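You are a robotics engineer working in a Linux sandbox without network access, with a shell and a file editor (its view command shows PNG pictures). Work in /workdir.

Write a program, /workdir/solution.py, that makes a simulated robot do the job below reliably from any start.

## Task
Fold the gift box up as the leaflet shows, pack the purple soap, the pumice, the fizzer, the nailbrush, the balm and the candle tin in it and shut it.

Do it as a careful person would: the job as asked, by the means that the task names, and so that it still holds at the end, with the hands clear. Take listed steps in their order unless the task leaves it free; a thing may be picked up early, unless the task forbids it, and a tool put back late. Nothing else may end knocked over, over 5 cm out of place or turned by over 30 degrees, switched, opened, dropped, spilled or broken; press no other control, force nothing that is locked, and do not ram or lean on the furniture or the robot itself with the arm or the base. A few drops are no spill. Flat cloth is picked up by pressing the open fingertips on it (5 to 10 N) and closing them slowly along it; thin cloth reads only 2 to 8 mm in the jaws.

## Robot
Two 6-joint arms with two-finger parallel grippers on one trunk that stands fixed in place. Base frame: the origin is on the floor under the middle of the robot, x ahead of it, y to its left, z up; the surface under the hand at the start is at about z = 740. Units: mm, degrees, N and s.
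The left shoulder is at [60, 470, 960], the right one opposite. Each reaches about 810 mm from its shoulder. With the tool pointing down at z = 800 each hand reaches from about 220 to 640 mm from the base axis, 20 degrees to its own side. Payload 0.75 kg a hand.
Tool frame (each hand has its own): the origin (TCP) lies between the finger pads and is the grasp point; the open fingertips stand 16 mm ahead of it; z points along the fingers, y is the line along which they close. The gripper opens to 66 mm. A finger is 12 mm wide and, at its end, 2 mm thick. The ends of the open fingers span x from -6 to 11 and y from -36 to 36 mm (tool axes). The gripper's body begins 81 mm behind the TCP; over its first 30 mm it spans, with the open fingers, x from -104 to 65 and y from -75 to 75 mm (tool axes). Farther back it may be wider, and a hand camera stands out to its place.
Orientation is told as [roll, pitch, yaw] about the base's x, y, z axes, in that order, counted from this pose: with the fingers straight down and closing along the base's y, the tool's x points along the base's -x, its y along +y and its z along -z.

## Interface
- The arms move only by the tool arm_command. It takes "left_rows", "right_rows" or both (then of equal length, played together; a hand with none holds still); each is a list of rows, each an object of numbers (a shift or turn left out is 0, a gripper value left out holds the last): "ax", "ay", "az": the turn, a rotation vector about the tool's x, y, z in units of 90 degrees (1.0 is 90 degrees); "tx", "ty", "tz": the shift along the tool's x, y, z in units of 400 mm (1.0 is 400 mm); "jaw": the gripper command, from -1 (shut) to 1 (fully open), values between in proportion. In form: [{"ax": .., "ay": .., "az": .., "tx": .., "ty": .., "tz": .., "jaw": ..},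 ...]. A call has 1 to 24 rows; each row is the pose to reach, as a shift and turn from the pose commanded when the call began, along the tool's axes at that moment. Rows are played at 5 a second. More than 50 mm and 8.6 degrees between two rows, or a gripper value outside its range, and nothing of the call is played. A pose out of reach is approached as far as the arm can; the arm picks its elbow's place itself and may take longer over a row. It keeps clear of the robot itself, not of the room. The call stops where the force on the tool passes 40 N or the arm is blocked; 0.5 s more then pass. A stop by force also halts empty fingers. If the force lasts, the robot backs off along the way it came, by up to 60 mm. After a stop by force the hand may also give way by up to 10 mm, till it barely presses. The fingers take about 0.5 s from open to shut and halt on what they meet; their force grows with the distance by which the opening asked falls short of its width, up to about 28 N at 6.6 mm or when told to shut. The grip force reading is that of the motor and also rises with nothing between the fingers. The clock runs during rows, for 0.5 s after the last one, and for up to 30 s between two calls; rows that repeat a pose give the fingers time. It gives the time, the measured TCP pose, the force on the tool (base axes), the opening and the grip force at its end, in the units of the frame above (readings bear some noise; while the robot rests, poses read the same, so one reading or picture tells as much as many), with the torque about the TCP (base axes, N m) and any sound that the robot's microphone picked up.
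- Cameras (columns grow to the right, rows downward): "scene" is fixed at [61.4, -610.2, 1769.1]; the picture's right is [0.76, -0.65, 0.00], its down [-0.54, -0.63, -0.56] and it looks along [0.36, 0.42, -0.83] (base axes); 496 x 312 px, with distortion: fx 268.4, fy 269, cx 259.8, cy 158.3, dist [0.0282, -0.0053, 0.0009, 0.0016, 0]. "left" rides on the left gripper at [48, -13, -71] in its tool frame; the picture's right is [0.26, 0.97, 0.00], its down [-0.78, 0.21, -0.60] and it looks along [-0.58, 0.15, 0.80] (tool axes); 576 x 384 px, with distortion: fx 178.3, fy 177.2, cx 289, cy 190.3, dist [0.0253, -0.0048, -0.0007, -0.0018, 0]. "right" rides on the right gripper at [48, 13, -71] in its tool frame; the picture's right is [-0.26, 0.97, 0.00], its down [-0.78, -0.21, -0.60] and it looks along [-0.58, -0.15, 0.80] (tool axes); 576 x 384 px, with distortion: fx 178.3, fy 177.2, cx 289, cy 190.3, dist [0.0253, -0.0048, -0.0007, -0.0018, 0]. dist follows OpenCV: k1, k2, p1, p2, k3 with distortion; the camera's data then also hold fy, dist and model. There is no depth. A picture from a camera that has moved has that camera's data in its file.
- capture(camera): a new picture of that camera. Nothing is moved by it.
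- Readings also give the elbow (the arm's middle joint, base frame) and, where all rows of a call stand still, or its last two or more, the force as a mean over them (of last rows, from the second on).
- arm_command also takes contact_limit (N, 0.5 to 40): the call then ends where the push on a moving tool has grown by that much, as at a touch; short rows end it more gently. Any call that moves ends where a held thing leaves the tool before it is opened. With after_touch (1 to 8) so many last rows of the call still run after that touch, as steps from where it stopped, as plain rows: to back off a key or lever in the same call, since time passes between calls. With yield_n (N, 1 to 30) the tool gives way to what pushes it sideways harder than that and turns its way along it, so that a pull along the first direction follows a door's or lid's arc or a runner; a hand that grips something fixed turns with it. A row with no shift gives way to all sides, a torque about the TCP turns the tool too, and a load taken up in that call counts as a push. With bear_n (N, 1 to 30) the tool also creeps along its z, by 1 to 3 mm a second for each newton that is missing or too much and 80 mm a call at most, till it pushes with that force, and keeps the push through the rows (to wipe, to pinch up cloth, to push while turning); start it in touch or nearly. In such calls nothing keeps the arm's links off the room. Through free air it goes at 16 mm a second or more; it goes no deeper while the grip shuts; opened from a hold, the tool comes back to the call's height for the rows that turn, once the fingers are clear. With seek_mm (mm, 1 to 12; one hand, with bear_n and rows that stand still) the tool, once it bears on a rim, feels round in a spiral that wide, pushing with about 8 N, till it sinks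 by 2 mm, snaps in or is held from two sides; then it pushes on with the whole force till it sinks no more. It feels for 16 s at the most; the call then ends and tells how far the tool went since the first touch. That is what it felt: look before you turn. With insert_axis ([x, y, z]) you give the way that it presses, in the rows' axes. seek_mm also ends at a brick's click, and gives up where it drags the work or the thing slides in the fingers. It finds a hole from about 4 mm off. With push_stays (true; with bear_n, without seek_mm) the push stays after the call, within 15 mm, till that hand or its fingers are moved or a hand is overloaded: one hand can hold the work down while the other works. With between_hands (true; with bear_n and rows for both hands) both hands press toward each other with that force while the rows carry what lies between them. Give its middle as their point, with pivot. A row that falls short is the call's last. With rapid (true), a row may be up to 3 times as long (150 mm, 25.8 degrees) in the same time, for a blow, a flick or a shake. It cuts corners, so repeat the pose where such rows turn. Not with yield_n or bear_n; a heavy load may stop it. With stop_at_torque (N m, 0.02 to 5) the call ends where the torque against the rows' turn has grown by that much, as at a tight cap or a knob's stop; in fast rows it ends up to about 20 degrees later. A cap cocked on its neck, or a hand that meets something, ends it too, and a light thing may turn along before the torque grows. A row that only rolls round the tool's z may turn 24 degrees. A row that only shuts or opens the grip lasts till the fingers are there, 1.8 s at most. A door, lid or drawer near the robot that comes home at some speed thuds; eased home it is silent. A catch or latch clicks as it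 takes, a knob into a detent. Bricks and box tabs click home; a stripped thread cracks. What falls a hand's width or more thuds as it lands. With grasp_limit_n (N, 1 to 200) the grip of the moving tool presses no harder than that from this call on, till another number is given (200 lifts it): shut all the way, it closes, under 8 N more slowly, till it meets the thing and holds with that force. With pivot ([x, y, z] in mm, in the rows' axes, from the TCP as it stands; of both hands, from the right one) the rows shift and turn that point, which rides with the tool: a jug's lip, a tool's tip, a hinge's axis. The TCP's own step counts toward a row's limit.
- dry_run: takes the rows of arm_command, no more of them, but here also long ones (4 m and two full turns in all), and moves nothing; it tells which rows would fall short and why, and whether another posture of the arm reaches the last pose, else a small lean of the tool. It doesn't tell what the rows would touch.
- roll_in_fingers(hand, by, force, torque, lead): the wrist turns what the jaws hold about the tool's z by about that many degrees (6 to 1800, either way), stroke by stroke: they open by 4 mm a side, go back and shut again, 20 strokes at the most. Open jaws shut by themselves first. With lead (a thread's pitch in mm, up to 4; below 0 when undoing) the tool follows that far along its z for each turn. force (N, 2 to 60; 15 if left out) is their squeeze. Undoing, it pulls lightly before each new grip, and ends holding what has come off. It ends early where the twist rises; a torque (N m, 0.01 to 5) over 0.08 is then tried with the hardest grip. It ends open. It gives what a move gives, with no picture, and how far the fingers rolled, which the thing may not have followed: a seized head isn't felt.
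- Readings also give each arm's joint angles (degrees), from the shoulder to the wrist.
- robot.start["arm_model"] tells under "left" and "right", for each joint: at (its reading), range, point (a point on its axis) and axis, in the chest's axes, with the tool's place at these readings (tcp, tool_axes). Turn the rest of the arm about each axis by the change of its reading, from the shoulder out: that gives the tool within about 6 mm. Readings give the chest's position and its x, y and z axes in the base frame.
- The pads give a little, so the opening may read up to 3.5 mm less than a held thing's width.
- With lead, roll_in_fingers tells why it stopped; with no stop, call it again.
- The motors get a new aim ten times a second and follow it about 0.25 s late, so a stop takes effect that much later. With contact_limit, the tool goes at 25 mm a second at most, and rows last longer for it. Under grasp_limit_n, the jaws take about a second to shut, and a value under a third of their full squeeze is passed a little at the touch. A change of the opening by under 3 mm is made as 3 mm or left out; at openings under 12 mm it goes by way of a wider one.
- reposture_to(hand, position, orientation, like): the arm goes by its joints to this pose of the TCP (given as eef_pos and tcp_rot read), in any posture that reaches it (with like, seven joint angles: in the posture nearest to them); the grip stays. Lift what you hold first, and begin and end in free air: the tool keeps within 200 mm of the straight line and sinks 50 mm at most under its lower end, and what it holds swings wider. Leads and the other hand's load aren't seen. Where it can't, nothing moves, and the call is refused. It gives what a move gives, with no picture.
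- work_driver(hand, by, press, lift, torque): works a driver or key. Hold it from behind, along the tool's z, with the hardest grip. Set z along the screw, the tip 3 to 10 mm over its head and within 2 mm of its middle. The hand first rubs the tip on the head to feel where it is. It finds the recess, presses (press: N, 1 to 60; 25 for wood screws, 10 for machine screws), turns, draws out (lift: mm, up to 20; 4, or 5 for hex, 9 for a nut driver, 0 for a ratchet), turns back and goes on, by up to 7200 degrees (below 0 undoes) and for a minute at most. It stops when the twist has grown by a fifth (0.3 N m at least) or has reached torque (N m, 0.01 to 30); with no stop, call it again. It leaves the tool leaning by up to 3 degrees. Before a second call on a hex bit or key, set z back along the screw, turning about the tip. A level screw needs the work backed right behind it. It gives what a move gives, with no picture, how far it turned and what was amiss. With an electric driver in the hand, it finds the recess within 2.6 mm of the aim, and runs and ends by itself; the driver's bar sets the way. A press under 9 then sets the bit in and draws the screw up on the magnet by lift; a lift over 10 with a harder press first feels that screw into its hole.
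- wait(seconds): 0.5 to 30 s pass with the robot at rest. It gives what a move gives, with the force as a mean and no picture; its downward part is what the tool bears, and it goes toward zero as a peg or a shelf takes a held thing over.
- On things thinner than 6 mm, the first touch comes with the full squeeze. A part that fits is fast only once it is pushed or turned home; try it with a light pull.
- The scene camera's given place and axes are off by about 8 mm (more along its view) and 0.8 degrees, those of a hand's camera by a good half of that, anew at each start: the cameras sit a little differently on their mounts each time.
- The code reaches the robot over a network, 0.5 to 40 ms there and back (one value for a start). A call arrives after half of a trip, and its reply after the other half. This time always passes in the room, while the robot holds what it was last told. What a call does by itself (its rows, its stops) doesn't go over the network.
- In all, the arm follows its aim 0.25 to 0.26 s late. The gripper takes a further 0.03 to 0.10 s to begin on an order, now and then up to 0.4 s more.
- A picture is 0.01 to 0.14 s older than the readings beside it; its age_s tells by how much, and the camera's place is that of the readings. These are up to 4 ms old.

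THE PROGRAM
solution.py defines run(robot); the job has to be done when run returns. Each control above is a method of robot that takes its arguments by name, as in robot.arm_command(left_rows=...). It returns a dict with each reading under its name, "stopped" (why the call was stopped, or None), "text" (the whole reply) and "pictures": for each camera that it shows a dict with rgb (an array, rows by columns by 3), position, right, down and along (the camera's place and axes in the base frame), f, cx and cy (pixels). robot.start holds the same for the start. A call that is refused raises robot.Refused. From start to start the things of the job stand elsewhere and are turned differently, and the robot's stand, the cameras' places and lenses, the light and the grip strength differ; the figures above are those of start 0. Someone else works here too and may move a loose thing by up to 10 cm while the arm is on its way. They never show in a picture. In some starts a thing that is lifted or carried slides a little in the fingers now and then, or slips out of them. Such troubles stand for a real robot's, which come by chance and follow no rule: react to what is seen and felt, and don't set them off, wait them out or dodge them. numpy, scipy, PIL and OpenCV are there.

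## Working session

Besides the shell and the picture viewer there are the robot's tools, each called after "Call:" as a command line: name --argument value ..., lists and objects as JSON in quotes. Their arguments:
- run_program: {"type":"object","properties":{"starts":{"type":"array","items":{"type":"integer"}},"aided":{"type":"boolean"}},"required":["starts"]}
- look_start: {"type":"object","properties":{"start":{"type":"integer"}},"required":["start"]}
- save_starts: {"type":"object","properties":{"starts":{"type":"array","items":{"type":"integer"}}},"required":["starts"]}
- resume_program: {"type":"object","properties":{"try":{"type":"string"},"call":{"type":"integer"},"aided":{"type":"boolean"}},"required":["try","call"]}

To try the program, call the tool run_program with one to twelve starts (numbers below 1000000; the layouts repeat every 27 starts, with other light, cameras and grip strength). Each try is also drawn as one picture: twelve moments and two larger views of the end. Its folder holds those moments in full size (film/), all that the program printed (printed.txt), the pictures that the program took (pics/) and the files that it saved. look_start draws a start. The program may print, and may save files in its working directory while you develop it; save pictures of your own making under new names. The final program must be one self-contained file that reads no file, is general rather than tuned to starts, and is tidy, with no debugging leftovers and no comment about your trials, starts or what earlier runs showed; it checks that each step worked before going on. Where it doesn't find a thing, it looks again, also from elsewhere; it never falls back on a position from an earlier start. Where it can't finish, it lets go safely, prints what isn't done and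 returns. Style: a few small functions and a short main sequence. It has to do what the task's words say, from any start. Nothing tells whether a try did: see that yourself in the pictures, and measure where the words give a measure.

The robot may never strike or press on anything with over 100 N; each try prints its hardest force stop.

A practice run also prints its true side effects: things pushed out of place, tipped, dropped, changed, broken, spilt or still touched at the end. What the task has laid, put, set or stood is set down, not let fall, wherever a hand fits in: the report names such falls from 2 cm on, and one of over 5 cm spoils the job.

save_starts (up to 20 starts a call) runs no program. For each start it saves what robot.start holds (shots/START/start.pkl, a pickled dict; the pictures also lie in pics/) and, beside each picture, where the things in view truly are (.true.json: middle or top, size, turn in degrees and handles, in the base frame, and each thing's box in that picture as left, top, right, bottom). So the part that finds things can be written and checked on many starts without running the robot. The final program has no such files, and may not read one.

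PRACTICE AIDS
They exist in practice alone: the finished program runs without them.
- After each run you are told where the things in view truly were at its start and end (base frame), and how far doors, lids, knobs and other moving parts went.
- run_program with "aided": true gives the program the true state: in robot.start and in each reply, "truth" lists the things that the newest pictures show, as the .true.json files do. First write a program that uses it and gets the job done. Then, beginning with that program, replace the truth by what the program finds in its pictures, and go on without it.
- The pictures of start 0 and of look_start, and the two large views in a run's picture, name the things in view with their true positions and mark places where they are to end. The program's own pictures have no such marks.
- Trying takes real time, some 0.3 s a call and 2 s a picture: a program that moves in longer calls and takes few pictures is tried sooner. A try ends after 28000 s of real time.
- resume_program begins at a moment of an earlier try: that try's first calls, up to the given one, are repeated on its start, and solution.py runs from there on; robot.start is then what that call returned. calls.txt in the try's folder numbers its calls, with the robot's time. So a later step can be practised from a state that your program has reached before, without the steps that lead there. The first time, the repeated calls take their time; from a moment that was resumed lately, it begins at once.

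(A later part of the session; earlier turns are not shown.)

```bash
cd /workdir; ls; wc -l src/*.py dev.py solution.py; cat solution.py; cat dev.py
```

```text
__pycache__
cal1.py
cal2.py
dev.py
dev0.py
ex.py
fake.py
feas.py
flatfit.py
geo.py
id1.py
id2.py
kin.py
lay.py
lib_dev.py
mot.py
old
pics
post.py
post2.py
post3.py
runs
shape1.py
shape2.py
shots
solution.py
src
start0
stiff.py
stiff2.py
t1.py
t2.py
t3.py
tr.py
v
vw.py
   80 src/a_geometry.py
  335 src/b_arm.py
   69 src/c_box.py
  262 src/e_fold.py
   74 dev.py
   12 solution.py
  832 total
exec(open('/workdir/dev.py').read())
def body(s,rig,box):
  carry(rig,box,'side-',(-40,0,40),on_table(360,0,0));s.mark('carried')
  lever(rig,box,'side+',(-40,0,40));s.mark('l+')
  fold(rig,box,'side+',(-40,0,40),156);s.mark('s+')
  fold(rig,box,'side-',(-40,0,40),156);s.mark('s-')
  if not all(84<box.angle[k]<97 for k in ('side+','side-')): return
  lever(rig,box,'inner',(0,));s.mark('li')
  for name,spots in (('back ear+',[(0,-117)]),('back ear-',[(0,-117)]),('front ear+',[(0,120)]),('front ear-',[(0,120)])):
    fold_ear(rig,box,name,spots);s.mark(name)
  roll_front(rig,box);s.mark('front')
run=session(body,('051_start0','l-'))
"""dev harness: loads src/*.py into one namespace, logs, gives truth"""
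import glob,pickle,sys,time,copy,traceback
import numpy as np
np.set_printoptions(precision=1,suppress=True,linewidth=190)
def note(*a): print('    .',*a)
for f in sorted(glob.glob('/workdir/src/*.py')): exec(compile(open(f).read(),f,'exec'))
NAMES={'front wall':'front','wall top':'rim','inner wall':'inner','back wall':'back','lid':'lid','lid flap':'flap'}
for a,m in (('left','-'),('right','+')):
    NAMES.update({a+' side':'side'+m,a+' lid wing':'wing'+m,a+' back ear':'back ear'+m,a+' front ear':'front ear'+m})
class Spy:
    """wraps robot: counts calls, keeps truth, states and pictures"""
    def __init__(s,robot):
        s._r=robot;s.start=robot.start;s.Refused=getattr(robot,'Refused',Exception);s.n=0;s.states={};s.log=[];s.things={};s.ang={};s.fresh=set();s.keep={};s.trace=[];s.clock=0;s.take(robot.start)
    def take(s,r):
        if 'clock' in r: s.clock=r['clock']
        if r.get('truth'):
            s.fresh=set()
            for t in r['truth']:
                n=t['name'].replace('gift box ','');s.things[n]=t
                if n in NAMES: s.ang[NAMES[n]]=t['now'];s.fresh.add(NAMES[n])
        for l in r.get('text','').split('\n'):
            if 'sound' in l.lower() or 'heard' in l.lower() or 'click' in l.lower(): print('    !',s.n,l)
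    def __getattr__(s,name):
        def call(**kw):
            s.states[s.n]=s.dump()
            r=getattr(s._r,name)(**kw);s.n+=1;s.take(r)
            if 'clock' in r: s.trace.append((s.n,name,[k[:-5] for k in kw if k.endswith('_rows')],s.states[s.n-1],{k:v for k,v in r.items() if k not in('pictures','truth')},dict(s.ang),s.things.get('gift box')))
            if name=='capture':
                rig=s.keep['rig'];c=kw['camera']
                s.log.append(dict(cam=c,pic=r['pictures'][c],call=s.n,tag='',read={k:v for k,v in rig.reply.items() if k not in('pictures','truth')},truth=r.get('truth'),ang=dict(s.ang),fresh=set(s.fresh),things=dict(s.things),state=s.states[s.n-1]))
            return r
        return call
    def dump(s): return pickle.dumps({k:({a:dict(x.__dict__) for a,x in v.arms.items()} if k=='rig' else getattr(v,'__dict__',v)) for k,v in s.keep.items()})
    def mark(s,tag):
        s.states[tag]=(s.n,s.dump(),dict(s.ang))
        print('== MARK',tag,'call',s.n,'t=%.0f'%s.clock)
    def resume(s,run,tag):
        st=pickle.load(open('/workdir/runs/%s/states.pkl'%run,'rb'));s.n,b,ang=st[tag];s.ang={**ang,**s.ang};d=pickle.loads(b)
        s.states={k:v for k,v in st.items() if isinstance(k,str) and v[0]<=s.n}
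        for a,x in d.pop('rig').items(): s.keep['rig'].arms[a].__dict__.update(x)
        for k,v in d.items():
            if hasattr(s.keep.get(k),'__dict__'): s.keep[k].__dict__.update(v)
            else: s.keep[k]=v
    def save(s):
        pickle.dump({k:v for k,v in s.states.items() if isinstance(k,str)},open('states.pkl','wb'));pickle.dump(s.log,open('log.pkl','wb'));pickle.dump(s.trace,open('trace.pkl','wb'))
def calib0(rig):
    L,R=rig.arms['left'],rig.arms['right']
    L.offset=np.array([.2,.2,-.6,-.6,-.1,-2]);L.flex=np.array([0,0,.2,-.3,-.2,0]);R.offset=np.array([-1.5,-.1,-.9,4.2,-.4,-1.8]);R.flex=np.array([0,0,.5,-.3,.1,0])
def true_box(rig,box):
    s=rig.robot
    if 'gift box' in s.things: b=s.things['gift box'];box.place=on_table(*b['centre'][:2],b['yaw'])
    box.angle.update(s.ang)
def load(arm,tip): return np.linalg.lstsq(arm.compliance(arm.q,tip),arm.aim+arm.bias-arm.q,rcond=None)[0]
def tell(rig,tag,side=None,tip=None,frame=None):
    s=rig.robot;b=s.things.get('gift box',{})
    o='%d %s %s %s%s '%(s.n,tag,b.get('centre',[0,0])[:2],b.get('yaw'),' tilt%s'%b['tilt'] if b.get('tilt') else '')+' '.join('%s=%.0f'%(k.replace('front ear','fe').replace('back ear','be').replace('side','s'),v) for k,v in s.ang.items() if abs(v)>.6 and k in s.fresh)
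    if side:
        a=rig.arms[side];F=frame if frame is not None else np.eye(4)
        o+=' | p%s e%s L%s F%.0f w%.1f'%(tf(inv(F)@a.now(),tip).round(0),F[:3,:3].T@(tf(a.now(),tip)-tf(a.goal(),tip)),F[:3,:3].T@load(a,tip),np.linalg.norm(rig.reply[rig.name[side]+'_ft_force']),a.width)
    print(o)
def peek(rig,side): rig.robot.capture(camera=rig.name[side])
def look(rig,box,side): peek(rig,side);true_box(rig,box)
def begin(robot,resume=None):
    s=Spy(robot);rig=Rig(s);box=Box(np.eye(4));s.keep.update(rig=rig,box=box);calib0(rig)
    if resume: s.resume(*resume);rig.read(s.start)
    if not resume: true_box(rig,box)
    return s,rig,box
def session(body,resume=None):
    def run(robot):
        s,rig,box=begin(robot,resume)
        try: body(s,rig,box)
        except Exception: print(traceback.format_exc()[-500:])
        s.save()
    return run
```

```bash
cd /workdir; cat src/a_geometry.py src/b_arm.py
```

```text
import itertools

import cv2
import numpy as np
from scipy.ndimage import map_coordinates
from scipy.optimize import least_squares
from scipy.spatial import cKDTree
from scipy.spatial.transform import Rotation

# ---------------------------------------------------------------- geometry

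TABLE = 740.0
DOWN = np.diag([-1.0, 1.0, -1.0])
ZERO = np.zeros(3)


def rx(a):
    c, s = np.cos(np.radians(a)), np.sin(np.radians(a))
    return np.array([[1, 0, 0], [0, c, -s], [0, s, c]])


def ry(a):
    c, s = np.cos(np.radians(a)), np.sin(np.radians(a))
    return np.array([[c, 0, s], [0, 1, 0], [-s, 0, c]])


def rz(a):
    c, s = np.cos(np.radians(a)), np.sin(np.radians(a))
    return np.array([[c, -s, 0], [s, c, 0], [0, 0, 1]])


def pose(R=np.eye(3), p=ZERO):
    T = np.eye(4)
    T[:3, :3], T[:3, 3] = R, p
    return T


def on_table(x, y, yaw):
    return pose(rz(yaw), (x, y, TABLE))


def inv(T):
    return pose(T[:3, :3].T, -T[:3, :3].T @ T[:3, 3])


def tf(T, points):
    return np.asarray(points, float) @ T[:3, :3].T + T[:3, 3]


def twist(x):
    return pose(Rotation.from_rotvec(x[3:6], degrees=True).as_matrix(), x[:3])


def untwist(T):
    return np.r_[T[:3, 3], Rotation.from_matrix(T[:3, :3]).as_rotvec(degrees=True)]


def between(A, B, f):
    return pose((A @ twist(untwist(inv(A) @ B) * f))[:3, :3], A[:3, 3] + (B[:3, 3] - A[:3, 3]) * f)


def raised(T, height):
    return pose(p=(0, 0, height)) @ T


def heading(v):
    return np.degrees(np.arctan2(v[1], v[0]))


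def wrapped(angle, period=360):
    return (angle + period / 2) % period - period / 2


def unit(v):
    return v / (np.linalg.norm(v, axis=-1, keepdims=True) + 1e-9)



def down(force):
    return np.array([0, 0, -float(force)])

# ---------------------------------------------------------------- the arms

SIGN = {"left": -1, "right": 1}
OTHER = {"left": "right", "right": "left"}
UPPER_ARM, FOREARM, HAND = np.array([59.55, 0, 300]), 300.0, 199.75
LOW, HIGH = np.array([-173, -102, 22, -173, -103, -173]), np.array([173, 69, 176, 173, 124, 173])
STIFFNESS = np.array([1.1, 4.2, 4.3, 1.0, 3.5, 0.6])        # N m a degree
SAG = np.array([0, 0.14, 0.11, 0.3, 0.3, 0])                # degrees a N m of weight
PLAY = np.array([0.1, 0.05, 0.2, 0.18, 0.22, 0.12])         # degrees lost to friction
PLAY_LOADED = np.array([0, 0.09, 0.06, 0, 0, 0])            # more of it for each N m
PARKED = np.array([12, -14, 108])                           # shoulder and elbow, out of the way
OPEN = 66.0


def shoulder(side):
    return np.array([60, -470.0 * SIGN[side], 960])


def chain(side, q):
    """The tool's pose, and a point on each joint's axis with that axis."""
    s, root = SIGN[side], shoulder(side)
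    R1 = rz(s * q[0])
    elbow = root + R1 @ ry(q[1]) @ UPPER_ARM
    R3 = R1 @ ry(q[1] + q[2])
    wrist = elbow + R3[:, 2] * FOREARM
    R4 = R3 @ rz(s * q[3])
    R6 = R4 @ ry(q[4]) @ rz(s * q[5])
    axes = [[0, 0, s], R1[:, 1], R1[:, 1], s * R3[:, 2], R4[:, 1], s * R6[:, 2]]
    return pose(R6, wrist + R6[:, 2] * HAND), np.array([root, root, elbow, wrist, wrist, wrist]), np.array(axes)


def fk(side, q):
    return chain(side, q)[0]


def ik(side, T):
    """Joint angles with the elbow up; an arm that is too short comes out stretched."""
    s, w = SIGN[side], T[:3, 3] - T[:3, 2] * HAND - shoulder(side)
    upper, kink = np.linalg.norm(UPPER_ARM), heading(UPPER_ARM[[2, 0]])
    d = min(np.linalg.norm(w), upper + FOREARM - 1e-6)
    rise = np.degrees(np.arccos((upper ** 2 + d ** 2 - FOREARM ** 2) / (2 * upper * d)))
    q1 = heading([w[2], np.hypot(w[0], w[1])]) - rise - kink
    q2 = 180 + kink - np.degrees(np.arccos((upper ** 2 + FOREARM ** 2 - d ** 2) / (2 * upper * FOREARM)))
    M = (rz(heading(w)) @ ry(q1 + q2)).T @ T[:3, :3]
    q4 = np.degrees(np.arccos(np.clip(M[2, 2], -1, 1)))
    return np.array([s * heading(w), q1, q2, s * heading(M[:2, 2]), q4, s * heading([-M[2, 0], M[2, 1]])])


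def gravity(side, q):
    """The torque of the arm's own weight in each joint."""
    T, points, axes = chain(side, q)
    masses = [(2, 0.8, (points[1] + 2 * points[2]) / 3), (3, 0.75, (points[2] + points[3]) / 2),
              (6, 1.0, points[3] + 95 * T[:3, 2] - 15 * T[:3, 0])]
    torque = np.zeros(6)
    for n, mass, centre in masses:
        d = centre - points[:n]
        torque[:n] += mass * 9.81e-3 * (axes[:n, 1] * d[:, 0] - axes[:n, 0] * d[:, 1])
    return torque


def fingertip(finger=0, width=0.0):
    """The end of the +y or -y finger, or the point between the two, in the tool's frame."""
    return np.array([3.4, finger * (width / 2 + 0.5), 16])


def tool_at(point, R, tip=fingertip()):
    return pose(R, np.asarray(point, float) - R @ tip)


def solid(*corners):
    grids = [np.linspace(a, b, int((b - a) / 14) + 2) for a, b in zip(corners[::2], corners[1::2])]
    return np.array(list(itertools.product(*grids)))


GRIPPER_BODY = np.concatenate([solid(-22, 22, -75, 75, -94, -74), solid(-33, 33, -75, 75, -99, -94),
                               solid(-113, -38, -23, 23, -128, -100), solid(22, 64, -25, 25, -92, -66),
                               solid(-32, 32, -30, 30, -225, -130)[::2]])
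FINGER = np.concatenate([solid(-2, 8, 0, 2, 14, 16), solid(-14, 18, 3, 13, -12, -11), solid(-26, 27, 6, 25, -60, -38)])


def hand_points(width):
    finger = FINGER + [0, width / 2, 0]
    return np.concatenate([GRIPPER_BODY, finger, finger * [1, -1, 1]])


class Trouble(Exception):
    """A step could not be carried through."""


class Arm:
    """One soft arm: what it reads, what it was told, and how that differs from where it is."""

    def __init__(self, side):
        self.side = side
        self.offset = np.zeros(6)
        self.flex = np.array([0, 0, 0.3, -0.3, -0.2, 0])
        self.way = np.zeros(6)
        self.jaw = OPEN

    def rebase(self):
        """Take the measured pose as the commanded one, as the robot does at a stop."""
        self.told, self.aim, self.bias = self.measured, self.q, np.zeros(6)

    def true_pose(self, q):
        return fk(self.side, q + self.offset + self.flex * gravity(self.side, q))

    def now(self):
        return self.true_pose(self.q)

    def goal(self):
        return self.true_pose(self.aim)

    def joints_for(self, T):
        q = ik(self.side, T)
        return q - self.offset - self.flex * gravity(self.side, q)

    def reaches(self, T):
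        q = self.joints_for(T)
        return (q > LOW).all() and (q < HIGH).all()

    def solve(self, T):
        if not self.reaches(T):
            raise Trouble("out of the %s arm's reach" % self.side)
        return self.joints_for(T)

    def compliance(self, q, tip):
        """How far each joint gives for a force that the tip exerts."""
        T, points, axes = chain(self.side, q)
        return np.cross(axes, (tf(T, tip) - points) / 1e3) / STIFFNESS[:, None]

    def line(self, stations, step=12, tip=fingertip()):
        """Rows (joint angles and their lead) along straight lines through poses or (pose, force) pairs."""
        A, lead, rows = self.goal(), self.bias, []
        for station in stations:
            B, force = station if isinstance(station, tuple) else (station, ZERO)
            new_lead = self.compliance(self.solve(B), tip) @ force
            d = untwist(inv(A) @ B)
            n = int(max(np.linalg.norm(d[:3]) / step, np.linalg.norm(d[3:]) / 4, abs(new_lead - lead).max() / 1.2)) + 1
            rows += [np.r_[self.solve(between(A, B, k / n)), lead + (new_lead - lead) * k / n] for k in range(1, n + 1)]
            A, lead = B, new_lead
        return rows

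    def swing(self, postures):
        """Rows that lead by the joints through these postures."""
        rows = []
        for a, b in zip([self.aim] + postures, postures):
            qs = np.linspace(a, b, 40)
            poses = [fk(self.side, q) for q in qs]
            steps = np.array([untwist(inv(A) @ B) for A, B in zip(poses, poses[1:])])
            pace = np.maximum(np.linalg.norm(steps[:, :3], axis=1) / 42, np.linalg.norm(steps[:, 3:], axis=1) / 7.4)
            time = np.r_[0, np.cumsum(pace + 1e-9)]
            for t in np.linspace(0, time[-1], int(time[-1] + 0.99) + 1)[1:]:
                rows.append(np.r_[a + (b - a) * np.interp(t, time, np.linspace(0, 1, 40)), np.zeros(6)])
        return rows

    def command(self):
        weight = gravity(self.side, self.aim)
        return fk(self.side, self.aim + self.bias - SAG * weight + self.way * (PLAY + PLAY_LOADED * abs(weight)))

    def commands(self, rows):
        """The poses to order so that the arm, sagging and sticking as it does, follows the rows."""
        poses, pace = [], 0
        for row in rows:
            change = np.where(abs(row[:6] - self.aim) > 0.01, row[:6] - self.aim, row[6:] - self.bias)
            way = np.where(abs(change) > 0.01, np.sign(change), self.way)
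            turning = (way != self.way)[1:3]
            poses += poses[-1:] * 2 * int((turning & (pace > 0.3)).any())
            self.way, pace = way, abs(change[1:3])
            if turning.any():
                poses.append(self.command())
            self.aim, self.bias = row[:6], row[6:]
            poses.append(self.command())
        return poses or [self.told]


class Rig:
    """The two arms and the cameras; with `mirrored` the whole room is seen with left and right swapped."""

    def __init__(self, robot, mirrored=False):
        self.robot = robot
        self.mirror = np.diag([1.0, -1.0 if mirrored else 1.0, 1.0, 1.0])
        self.name = dict(OTHER if mirrored else zip(SIGN, SIGN), scene="scene")
        self.arms = {side: Arm(side) for side in SIGN}
        self.read(robot.start)
        for arm in self.arms.values():
            arm.rebase()

    def read(self, reply):
        for side, arm in self.arms.items():
            name = self.name[side]
            R = Rotation.from_euler("xyz", reply[name + "_tcp_rot"], degrees=True).as_matrix() @ DOWN
            arm.measured = self.mirror @ pose(R, reply[name + "_eef_pos"]) @ self.mirror
            q = np.delete(reply[name + "_joint angles"], 2)
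            arm.q = q + np.clip(ik(side, arm.measured) - q, -0.2, 0.2)
            arm.width, arm.squeeze = reply[name + "_width"], reply[name + "_finger_force"]
        self.reply = reply

    def anchor(self):
        """Rows count from the commanded pose, which no reading tells: so name it outright, in free air."""
        for side, arm in self.arms.items():
            arm.told = arm.command()
            T = self.mirror @ arm.told @ self.mirror
            turn = Rotation.from_matrix(T[:3, :3] @ DOWN).as_euler("xyz", degrees=True)
            self.read(self.robot.reposture_to(hand=self.name[side], position=T[:3, 3].tolist(), orientation=turn.tolist(),
                                              like=np.insert(arm.aim, 2, 0).tolist()))

    def move(self, jaw=None, limit=None, **paths):
        """Play the rows of one arm or of both together; a list of jaw widths is spread over the rows."""
        orders = {side: self.arms[side].commands(rows) for side, rows in paths.items()}
        count = max(map(len, orders.values()))
        for first in range(0, count, 24):
            call = {"grasp_limit_n": limit} if limit else {}
            for side, poses in orders.items():
                arm, rows = self.arms[side], []
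                widths = np.atleast_1d((jaw or {}).get(side, arm.jaw))
                for k in range(first, min(first + 24, count)):
                    T = poses[min(k, len(poses) - 1)]
                    step = untwist(self.mirror @ inv(arm.told) @ T @ self.mirror) / np.repeat([400, 90], 3)
                    arm.jaw = float(np.interp(k + 1, np.linspace(0, count, len(widths)), widths))
                    rows.append(dict(zip(("tx", "ty", "tz", "ax", "ay", "az"), step.tolist()), jaw=arm.jaw / 33 - 1))
                arm.told, call[self.name[side] + "_rows"] = T, rows
            self.read(self.robot.arm_command(**call))
            if self.reply["stopped"] or "short" in self.reply["text"]:
                for side in paths:
                    self.arms[side].rebase()
                raise Trouble(self.reply["stopped"] or "a move fell short")

    def follow(self, side, stations, step=12, tip=fingertip(), jaw=None, limit=None):
        self.move(jaw=None if jaw is None else {side: jaw}, limit=limit,
                  **{side: self.arms[side].line(stations, step, tip)})

    def land(self, side, T, tip, press, jaw=None):
        """Come down on the card and press; gives how much higher than thought it lies."""
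        self.follow(side, [raised(T, 10), T, (T, down(10))], 12, tip, jaw, limit=200)
        level = np.clip(tf(self.arms[side].now(), tip)[2] - tf(T, tip)[2], -6, 6)
        self.follow(side, [(raised(T, level), down(press))], 12, tip)
        return level

    def wait(self, seconds):
        self.read(self.robot.wait(seconds=seconds))

    def rise(self, height=110, jaw=None):
        """Lift the hands that are low straight up, side by side, till the fingertips are that high over the table."""
        lifts = {side: TABLE + height - tf(arm.goal(), fingertip())[2] for side, arm in self.arms.items()}
        paths = {}
        for side, arm in self.arms.items():
            T = arm.goal()
            fit = [h for h in np.linspace(0, max(lifts.values()), 6) if arm.reaches(raised(T, h))]
            if lifts[side] > 5 and fit:
                paths[side] = arm.line([raised(T, min(10, max(fit))), raised(T, max(fit))], 35)
        if paths:
            self.move(jaw=jaw, **paths)

    def travel(self, jaw=None, **goals):
        """Bring hands to poses in free air by way of their own sides; a hand with no goal is parked."""
        self.rise()
        postures = {side: self.arms[side].solve(T) for side, T in goals.items()}
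        out, back = {}, {}
        for side, arm in self.arms.items():
            wrist = postures.get(side, arm.aim)[3:]
            out[side] = arm.swing([np.r_[PARKED, arm.aim[3:]], np.r_[PARKED, wrist]])
        if any(out.values()):
            self.move(jaw=jaw, **out)
            jaw = None
        if postures:
            self.move(jaw=jaw, **{side: self.arms[side].swing([q]) for side, q in postures.items()})


# ---------------------------------------------------------------- choosing postures


def natural_turns(side, point, tilts=(0, 12, 24, 36)):
    """Ways to point the fingers at a spot from above, each with what it costs."""
    az = heading(np.asarray(point) - shoulder(side))
    return [(rz(az + swing) @ ry(-tilt) @ DOWN @ rz(roll), 0.2 * tilt) for tilt in tilts
            for swing in ((-30, 0, 30, 60 * SIGN[side]) if tilt else (0,)) for roll in range(-165, 180, 30)]


def straddling(az, lean=0, tilt=0, flip=1):
    """Fingers down and closing along that heading; the hand leans that way, and the `flip` finger is behind."""
    return rz(az + 90) @ rx(lean) @ ry(-tilt) @ DOWN @ rz(0 if flip > 0 else 180)


def slack(arm, poses, floor):
    """About how many mm are left, on a way through poses, to the joints' ends, the robot's body and the table."""
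    room, last = 30, None
    for T in poses:
        room = min(room, 603 - np.linalg.norm(T[:3, 3] - T[:3, 2] * HAND - shoulder(arm.side)))
        if room < 0:
            break
        q, body = ik(arm.side, T) - arm.offset, tf(T, GRIPPER_BODY)
        room = min(room, 3 * (HIGH - q).min(), 3 * (q - LOW)[[3, 5]].min(), 2 * (q[4] - 10),
                   np.maximum(body[:, 0] - 178, body[:, 2] - 835).min(), body[:, 2].min() - TABLE - floor,
                   30 if last is None else 170 - abs(q - last).max())
        last = q
    return room


def ranked(rig, side, options):
    """The options (poses, cost, jaw width, floor, result) that the hand can take, the roomiest first."""
    rated = [(slack(rig.arms[side], poses, floor), cost, poses, width, result) for poses, cost, width, floor, result in options]
    return sorted((r for r in rated if r[0] > 0), key=lambda r: r[1] - r[0])


def choose(rig, options):
    """The hand and the result of the roomiest option; `options` lists them for a hand."""
    best = [(r[0] - r[1], side, r[4]) for side in SIGN for r in ranked(rig, side, options(side))[:1]]
    if not best:
        raise Trouble("no hand gets there")
    note("score", [(round(b[0]), b[1]) for b in best])
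    return max(best, key=lambda b: b[0])[1:]


def choose_pair(rig, work, hold):
    """The working hand and the results of one option for each hand that keep well apart."""
    best = (-np.inf, -1)
    for side in SIGN:
        lists = [[(room, cost, np.concatenate([tf(T, hand_points(width)) for T in poses]), result)
                  for room, cost, poses, width, result in ranked(rig, hand, options(hand))]
                 for hand, options in ((side, work), (OTHER[side], hold))]
        for start in lists[0][:12:3] if lists[1] else []:
            picks = [start, None]
            for k in (1, 0, 1):
                room, cost, points, _ = picks[1 - k]
                tree = cKDTree(points)
                gaps = [tree.query(r[2], distance_upper_bound=52)[0].min() - 22 for r in lists[k]]
                scores = [min(gap, room, r[0]) + 0.3 * (min(gap, 30) + room + r[0]) - cost - r[1] - 99 * (gap < 0)
                          for gap, r in zip(gaps, lists[k])]
                picks[k] = lists[k][int(np.argmax(scores))]
            best = max(best, (max(scores), gaps[int(np.argmax(scores))], side, picks), key=lambda b: b[0])
    if best[1] < 0:
        raise Trouble("the two hands find no room")
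    note("%s gap %.0f room %.0f %.0f" % (best[2], best[1], best[3][0][0], best[3][1][0]))
    return best[2], best[3][0][3], best[3][1][3]
```

```bash
cd /workdir; cat src/c_box.py src/e_fold.py
```

```text
# ---------------------------------------------------------------- the box

# Box frame: x across the blank, y toward the lid, z up; the origin is under the middle of the floor.
# A panel has a parent, the middle of its crease, the heading away from that crease, and its outline when flat.
CARD = 3.0


def both_halves(half):
    return half + [(-x, y) for x, y in half[::-1]]


PANELS = {
    "floor": (None, (0, 0), 0, both_halves([(86.5, -91.5), (86.5, 91.5)])),
    "front": ("floor", (0, -91.5), -90, both_halves([(89, -142.5), (86.5, -91.5)])),
    "rim": ("front", (0, -142.5), -90, both_halves([(84.6, -149.4), (84.6, -142.5)])),
    "inner": ("rim", (0, -149.4), -90, both_halves(
        [(31, -199.3), (32, -202.3), (65, -202.3), (66, -199.3), (83, -199.3), (84.6, -149.4)])),
    "back": ("floor", (0, 91.5), 90, both_halves([(86.5, 91.5), (88, 142.5)])),
    "lid": ("back", (0, 142.5), 90, both_halves([(82, 142.5), (82, 315.6)])),
    "flap": ("lid", (0, 315.6), 90, both_halves([(77, 315.6), (66, 358)])),
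}
for mark, s in (("+", 1), ("-", -1)):
    WING = [(82, 148.5), (100, 155.5), (110, 167), (118, 180), (124.5, 195), (124.5, 293), (82, 310)]
    EAR = [(90, 88.3), (135.7, 88.3), (135.7, 128), (127, 146.3), (90, 146.3)]
    PANELS["side" + mark] = ("floor", (86.5 * s, 0), 90 - 90 * s,
                             [(x * s, y) for x, y in [(86.5, -88.3), (137.7, -88.3), (137.7, 88.3), (86.5, 88.3)]])
    PANELS["wing" + mark] = ("lid", (82 * s, 245), 90 - 90 * s, [(x * s, y) for x, y in WING])
    PANELS["back ear" + mark] = ("side" + mark, (113 * s, 88.3), 90, [(x * s, y) for x, y in EAR])
    PANELS["front ear" + mark] = ("side" + mark, (113 * s, -88.3), -90, [(x * s, -y) for x, y in EAR])


def flat_crease(name):
    """A frame on the crease of the flat blank, with x away from the crease."""
    return pose(rz(PANELS[name][2]), (*PANELS[name][1], CARD / 2))


def reach_of(name):
    """How far the middle of a panel's edge is from its crease."""
    return tf(inv(flat_crease(name)), [(x, y, 0) for x, y in PANELS[name][3]])[:, 0].max() - 3 * (name == "inner")


class Box:
    """Where the box lies and how far each crease is bent."""

    def __init__(self, place):
        self.place = place
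        self.angle = dict.fromkeys(PANELS, 0.0)

    def altered(self, angles=(), place=None):
        other = Box(self.place if place is None else place)
        other.angle = {**self.angle, **dict(angles)}
        return other

    def panel(self, name):
        """Carries a point of the flat blank to where it is now."""
        if name == "floor":
            return self.place
        return self.crease(name) @ pose(ry(-self.angle[name])) @ inv(flat_crease(name))

    def crease(self, name):
        return self.panel(PANELS[name][0]) @ flat_crease(name)

    def point(self, x, y, z):
        return tf(self.place, (x, y, z))

    def yaw(self):
        return heading(self.place[:3, 0])


# ---------------------------------------------------------------- folding

TILTS, FLIPS = (-24, -12, 0, 12, 24), (1, -1)


def on_arc(radius, angle, behind=CARD / 2):
    """In a crease's frame, a point just behind a panel that stands at this angle."""
    return ry(-angle) @ [radius, 0, -behind]


def across(box, name, point, along, lean, tilt, flip, tip, skew=0):
    """The pose of a hand set across a crease, with a fingertip at a point of the crease's frame."""
    crease = box.crease(name)
    return tool_at(tf(crease, np.add(point, [0, along, 0])), straddling(heading(-crease[:3, 0]) + skew, lean, tilt, flip), tip)


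def pinching(box, name, radius, along, tilt, flip, lead=0):
    """The pose of a hand that holds a panel by its faces; untilted, the fingers point at the crease."""
    F = box.crease(name) @ pose(ry(-box.angle[name]))
    R = F[:3, :3] @ ry(-lead) @ np.array([[0, 0, -1], [-1, 0, 0], [0, 1, 0]]) @ ry(tilt) @ rz(90 - 90 * flip)
    return tool_at(tf(F, (radius, along, 0)), R)


def lever(rig, box, name, alongs):
    """Prise a flat panel off the table: one finger stands inside its crease, the other lifts its edge."""
    width = reach_of(name)

    def grip(lean, way):
        return across(box, name, (-6, 0, 0), way[0], lean, *way[1:], fingertip(-way[2], width + 6))

    side, way = choose(rig, lambda side: [
        ([grip(lean, way) for lean in (-3, 24, 48)], 0.4 * abs(way[1]) + 0.05 * abs(way[0]), OPEN, -10, way)
        for way in itertools.product(alongs, TILTS, FLIPS)])
    arm, tip = rig.arms[side], fingertip(-way[2], width + 6)
    rig.travel(jaw={side: OPEN}, **{side: raised(grip(0, way), 120)})
    rig.follow(side, [raised(grip(0, way), 50)], 25)
    for _ in range(6):
        look(rig, box, side)
        print("   ", name, "set %.1f" % box.angle[name])
        if box.angle[name] > 9:
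            return
        level = rig.land(side, grip(-3.5, way), tip, 19, min(OPEN, width + 14))
        rig.follow(side, [(raised(grip(a, way), level), down(19)) for a in np.linspace(-3, -1, 5)], 12, tip, width - 14, 13)
        force, lean = down(19) - 5 * box.crease(name)[:3, 0], 0
        while lean < 48 and arm.width > width - 8:
            rig.follow(side, [(raised(grip(a, way), level), force) for a in lean + np.linspace(0, 12, 8)], 12, tip)
            lean += 12
        rig.follow(side, [raised(grip(lean - 8, way), level + 3), raised(grip(0, way), 50)], 12, tip, OPEN, 200)
    raise Trouble("the %s would not come up" % name)


def fold_ways(box, name, alongs):
    """Ways to take a prised-up panel: where along it, the hand's tilt, which finger is behind, how deep."""
    depth = np.clip(reach_of(name) * np.sin(np.radians(box.angle[name])), 0, 22)
    return list(itertools.product(alongs, TILTS, FLIPS, [depth]))


def gripping(box, name, angle, way):
    """The upright hand that shuts on a panel at this angle, with the outer finger behind its edge."""
    width, (along, tilt, flip, depth) = reach_of(name), way
    gap = min(depth / np.tan(np.radians(angle)), width * np.cos(np.radians(angle)))
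    return across(box, name, on_arc(width, angle, 0) - [0, 0, depth], along, 0, tilt, flip, fingertip(flip, gap + CARD))


def gape(box, name):
    return OPEN if box.angle[name] < 65 else 34


def astride(box, name, way):
    """The upright, open hand with a panel between its fingers."""
    point = on_arc(reach_of(name), box.angle[name], 0) + [12, 0, -way[3]]
    return across(box, name, point, way[0], 0, *way[1:3], fingertip(way[2], gape(box, name)))


def leaning(box, name, lean, way, front=0):
    """The hand that holds a panel by its faces and leans it over, with the front wall raised so far."""
    point = on_arc(reach_of(name) - way[3], 90 + lean - np.clip(lean, 0, 6) - front, 0)
    return across(box.altered({"front": front}) if front else box, name, point, way[0], lean, *way[1:3], fingertip())


def stand_up(rig, box, side, name, way):
    """Shut the fingers on a prised-up panel while rising, so that it stands up between them."""
    angle, tip, level = box.angle[name], fingertip(-way[2], OPEN), 0
    if angle < 25:
        level = rig.land(side, astride(box, name, way), tip, 10)
    else:
        rig.follow(side, [astride(box, name, way)])
    angles = np.r_[[angle] * 3, angle + (90 - angle) * np.linspace(0, 1, int(abs(90 - angle) / 5) + 3)[1:] ** 1.3]
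    rig.follow(side, [(raised(gripping(box, name, a, way), level), down(5)) for a in angles], tip=tip, jaw=[0], limit=22)
    rig.follow(side, [(rig.arms[side].goal(), down(3))], limit=200)
    peek(rig, side); tell(rig, "rise", side, fingertip(), box.crease(name))
    return level


def ironing(box, name, angle, way):
    """The shut, leaning hand that rests on a panel's edge with the back of a finger."""
    return across(box, name, on_arc(reach_of(name), angle), way[0], 46, *way[1:3], np.array([3.4, -8 * way[2], 2]))


def iron(rig, box, side, name, way, end):
    """Press a standing panel far over by its edge: the push is nearly straight down, so the box stays put."""
    start, inward = box.angle[name], -box.crease(name)[:3, 0]
    rig.follow(side, [raised(ironing(box, name, start, way), 22)], 25, jaw=[0])
    rig.follow(side, [raised(ironing(box, name, start, way), 6)] + [
        (ironing(box, name, a, way), down(8) + inward * np.interp(a, [80, 120], [2, 0])) for a in np.linspace(start, end, 14)])
    rig.wait(3)
    peek(rig, side); tell(rig, "ironed", side, np.array([3.4, -8 * way[2], 2]), box.crease(name))
    rig.follow(side, [ironing(box, name, a, way) for a in np.linspace(end, 90, 5)] + [raised(ironing(box, name, 90, way), 30)])


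def fold(rig, box, name, alongs, end):
    """Take a prised-up panel by its faces, lean it over and iron it down, so that it springs back to upright."""
    side, way = choose(rig, lambda side: [
        ([astride(box, name, way), leaning(box, name, 52, way), ironing(box, name, end, way)],
         0.4 * abs(way[1]) + 0.05 * abs(way[0]), OPEN, -20, way) for way in fold_ways(box, name, alongs)])
    rig.travel(jaw={side: gape(box, name)}, **{side: raised(astride(box, name, way), 110)})
    rig.follow(side, [raised(astride(box, name, way), 50)], 25)
    look(rig, box, side)
    level = stand_up(rig, box, side, name, way)
    rig.follow(side, [(raised(leaning(box, name, a, way), level), down(2)) for a in np.linspace(0, 52, 6)])
    rig.wait(2)
    peek(rig, side); tell(rig, "leant", side, fingertip(), box.crease(name))
    rig.follow(side, [raised(leaning(box, name, a, way), level) for a in np.linspace(52, -5, 6)])
    rig.follow(side, [leaning(box, name, -5, way)] * 3 + [raised(leaning(box, name, -5, way), 55)], 25, jaw=[30])
    look(rig, box, side)
    tell(rig, "up")
    iron(rig, box, side, name, way, end)
    look(rig, box, side)
    tell(rig, "done")


def take_places(rig, box, options, spots, jaw, floor=50, press=20):
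    """One hand comes to press the card down at one of the spots, the other over the start of its work."""
    def holds(hand):
        return [([tool_at(box.point(*spot, CARD), R)], cost, 0, floor, (spot, R))
                for spot in spots for R, cost in natural_turns(hand, box.point(*spot, 0))]

    side, (start, way), (spot, R) = choose_pair(rig, options, holds)
    holder, hold = OTHER[side], tool_at(box.point(*spot, CARD / 2), R)
    lift = TABLE + 120 - min(tf(T, fingertip())[2] for T in (start, hold))
    rig.travel(jaw={side: jaw, holder: 0}, **{side: raised(start, lift), holder: raised(hold, lift)})
    rig.move(**{side: rig.arms[side].line([raised(start, 50)], 25), holder: rig.arms[holder].line([raised(hold, 50)], 25)})
    rig.land(holder, hold, fingertip(), press)
    look(rig, box, side)
    print("   ", side, way if not hasattr(way, "shape") else "", spot)
    return side, way


def let_go(rig, box, side):
    rig.follow(OTHER[side], [rig.arms[OTHER[side]].goal()])
    rig.rise()
    look(rig, box, side)
    tell(rig, "done")


def carry(rig, box, name, alongs, target):
    """Move the box along the table by one of its walls."""
    def grips(way):
        return [leaning(box.altered(place=between(box.place, target, f)), name, 0, way) for f in np.linspace(0, 1, 5)]

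    side, way = choose(rig, lambda side: [
        ([astride(box, name, way)] + grips(way)[::2], 0.4 * abs(way[1]) + 0.1 * abs(way[0]), 40, 50, way)
        for way in fold_ways(box, name, alongs)])
    rig.travel(jaw={side: gape(box, name)}, **{side: raised(astride(box, name, way), 110)})
    rig.follow(side, [raised(astride(box, name, way), 50)], 25)
    look(rig, box, side)
    level = stand_up(rig, box, side, name, way)
    path = [raised(T, level) for T in grips(way)]
    rig.follow(side, [raised(T, 2) for T in path] + path[-1:])
    box.place = target
    rig.follow(side, [raised(leaning(box, name, 0, way), level)] * 3, jaw=[gape(box, name)])
    rig.follow(side, [raised(rig.arms[side].goal(), 50)], 25)
    look(rig, box, side)
    tell(rig, "carried")


def fold_ear(rig, box, name, spots, end=152):
    """Pinch an ear from above and twist it round while the other hand keeps the blank from turning."""
    wall, up = PANELS[name][0], np.sign(box.crease(name)[2, 1])

    def grip(angle, flip, stand=87):
        return pinching(box.altered({name: angle, wall: stand}), name, 44, 6 * up, 90 * up, flip, 3 * (angle > box.angle[name]))

    def options(hand):
        paths = {flip: [grip(a, flip) for a in np.linspace(box.angle[name], end, 6)] for flip in FLIPS}
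        return [(poses, 0, 10, 60, (poses[0], flip)) for flip, poses in paths.items()]

    side, flip = take_places(rig, box, options, spots, 36, 60, 12)
    start = box.angle[name]
    rig.follow(side, [grip(start, flip, box.angle[wall])])
    rig.follow(side, [grip(start, flip, box.angle[wall])], jaw=0)
    for angles in np.split(np.linspace(start, end, 12), 2):
        rig.follow(side, [grip(a, flip) for a in angles])
        peek(rig, side)
        tell(rig, "ear", side, fingertip(), box.crease(name))
    rig.wait(4)
    rig.follow(side, [grip(a, flip) for a in np.linspace(end, 88, 6)])
    rig.follow(side, [grip(88, flip)], jaw=24)
    let_go(rig, box, side)


def scooping(box, angle, way):
    """The open hand, leaning outward, whose outer finger is behind the front wall."""
    radius, lean = np.interp(angle, [15, 45], [44, 38]), np.interp(angle, [15, 60], [-52, -60])
    return across(box, "front", on_arc(radius, angle, 2), 0, lean, *way[1:3], fingertip(way[2], OPEN))


def tucking(box, total, way):
    """The pose and the opening with one finger behind the front wall and one on the inner wall, rolled so far."""
    front, rim, radius, height = (np.interp(total, [140, 180, 230, 270], values) for values in (
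        [83, 80, 83, 90], [0, 6, 25, 80], [32, 33, 33, 33], [37, 34, 26, 20]))
    inner = on_arc(51, front, 0) + on_arc(6.9, front + rim, 0) + on_arc(radius, total, 2)
    outer = on_arc(height, front, 2)
    width = np.linalg.norm(inner - outer) - 1
    return across(box, "front", outer, 0, -heading((inner - outer)[::2] * [-1, 1]), *way[1:3], fingertip(way[2], width)), width


def lift_front(rig, box, side, way):
    level = stand_up(rig, box, side, "inner", way)
    rig.follow(side, [(raised(leaning(box, "inner", a, way), level), down(4)) for a in np.linspace(0, 34, 4)])
    rig.wait(3)
    peek(rig, side); tell(rig, "leant", side, fingertip(), box.crease("front"))
    rig.follow(side, [raised(leaning(box, "inner", 34 - a / 9, way, a), level) for a in np.linspace(0, 62, 8)], 6)
    rig.wait(2)
    peek(rig, side); tell(rig, "lifted", side, fingertip(), box.crease("front"))
    rig.follow(side, [raised(leaning(box, "inner", 5, way, 30), level)])
    rig.follow(side, [raised(leaning(box, "inner", 5, way, 30), level)] * 3, jaw=[OPEN])
    peek(rig, side); tell(rig, "let go", side, fingertip(), box.crease("front"))
    return level


def tuck_front(rig, box, side, way, level):
    crease = box.crease("front")[:3, :3]
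    for angles in np.split(np.linspace(12, 88, 12), 2):
        rig.follow(side, [(raised(scooping(box, a, way), level), crease @ on_arc(0, a, -4.5 * (a > 20))) for a in angles], 8)
        peek(rig, side); tell(rig, "scoop", side, fingertip(way[2], OPEN), box.crease("front"))
    force = crease @ [-3, 0, -2]
    rig.follow(side, [(raised(tucking(box, 140, way)[0], level), force)] * 4, jaw=[OPEN, tucking(box, 140, way)[1]])
    for totals in np.split(np.linspace(144, 270, 20), 5):
        poses, widths = zip(*[tucking(box, t, way) for t in totals])
        force = crease @ [-np.interp(totals[-1], [190, 270], [2, 6]), 0, -3]
        rig.follow(side, [(raised(T, level), force) for T in poses], 5, jaw=[rig.arms[side].jaw, *widths])
        peek(rig, side); tell(rig, "tuck %.0f" % totals[-1], side, fingertip(), box.crease("front"))
    rig.follow(side, [(raised(poses[-1], level), force)] * 6, jaw=[0])
    peek(rig, side); tell(rig, "squeezed", side, fingertip(), box.crease("front"))
    rig.follow(side, [(raised(poses[-1], level - 4), force + down(12))], 2)
    peek(rig, side); tell(rig, "pressed", side, fingertip(), box.crease("front"))
    rig.follow(side, [raised(poses[-1], level)] * 3, jaw=[30])


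def roll_front(rig, box):
    """Raise the front wall by the inner wall, then tuck that down behind the ears until its tabs click in."""
    side, way = take_places(rig, box, lambda hand: [
        ([leaning(box, "inner", 34, way), leaning(box, "inner", 27, way, 62), scooping(box, 25, way), tucking(box, 268, way)[0]],
         0.4 * abs(way[1]), 30, 10, (astride(box, "inner", way), way))
        for way in fold_ways(box, "inner", [0])], [(0, 35), (0, 55)], OPEN)
    level = lift_front(rig, box, side, way)
    rig.robot.keep["loc"] = side, way, level
    rig.robot.mark("lifted")
    tuck_front(rig, box, side, way, level)
    let_go(rig, box, side)
```

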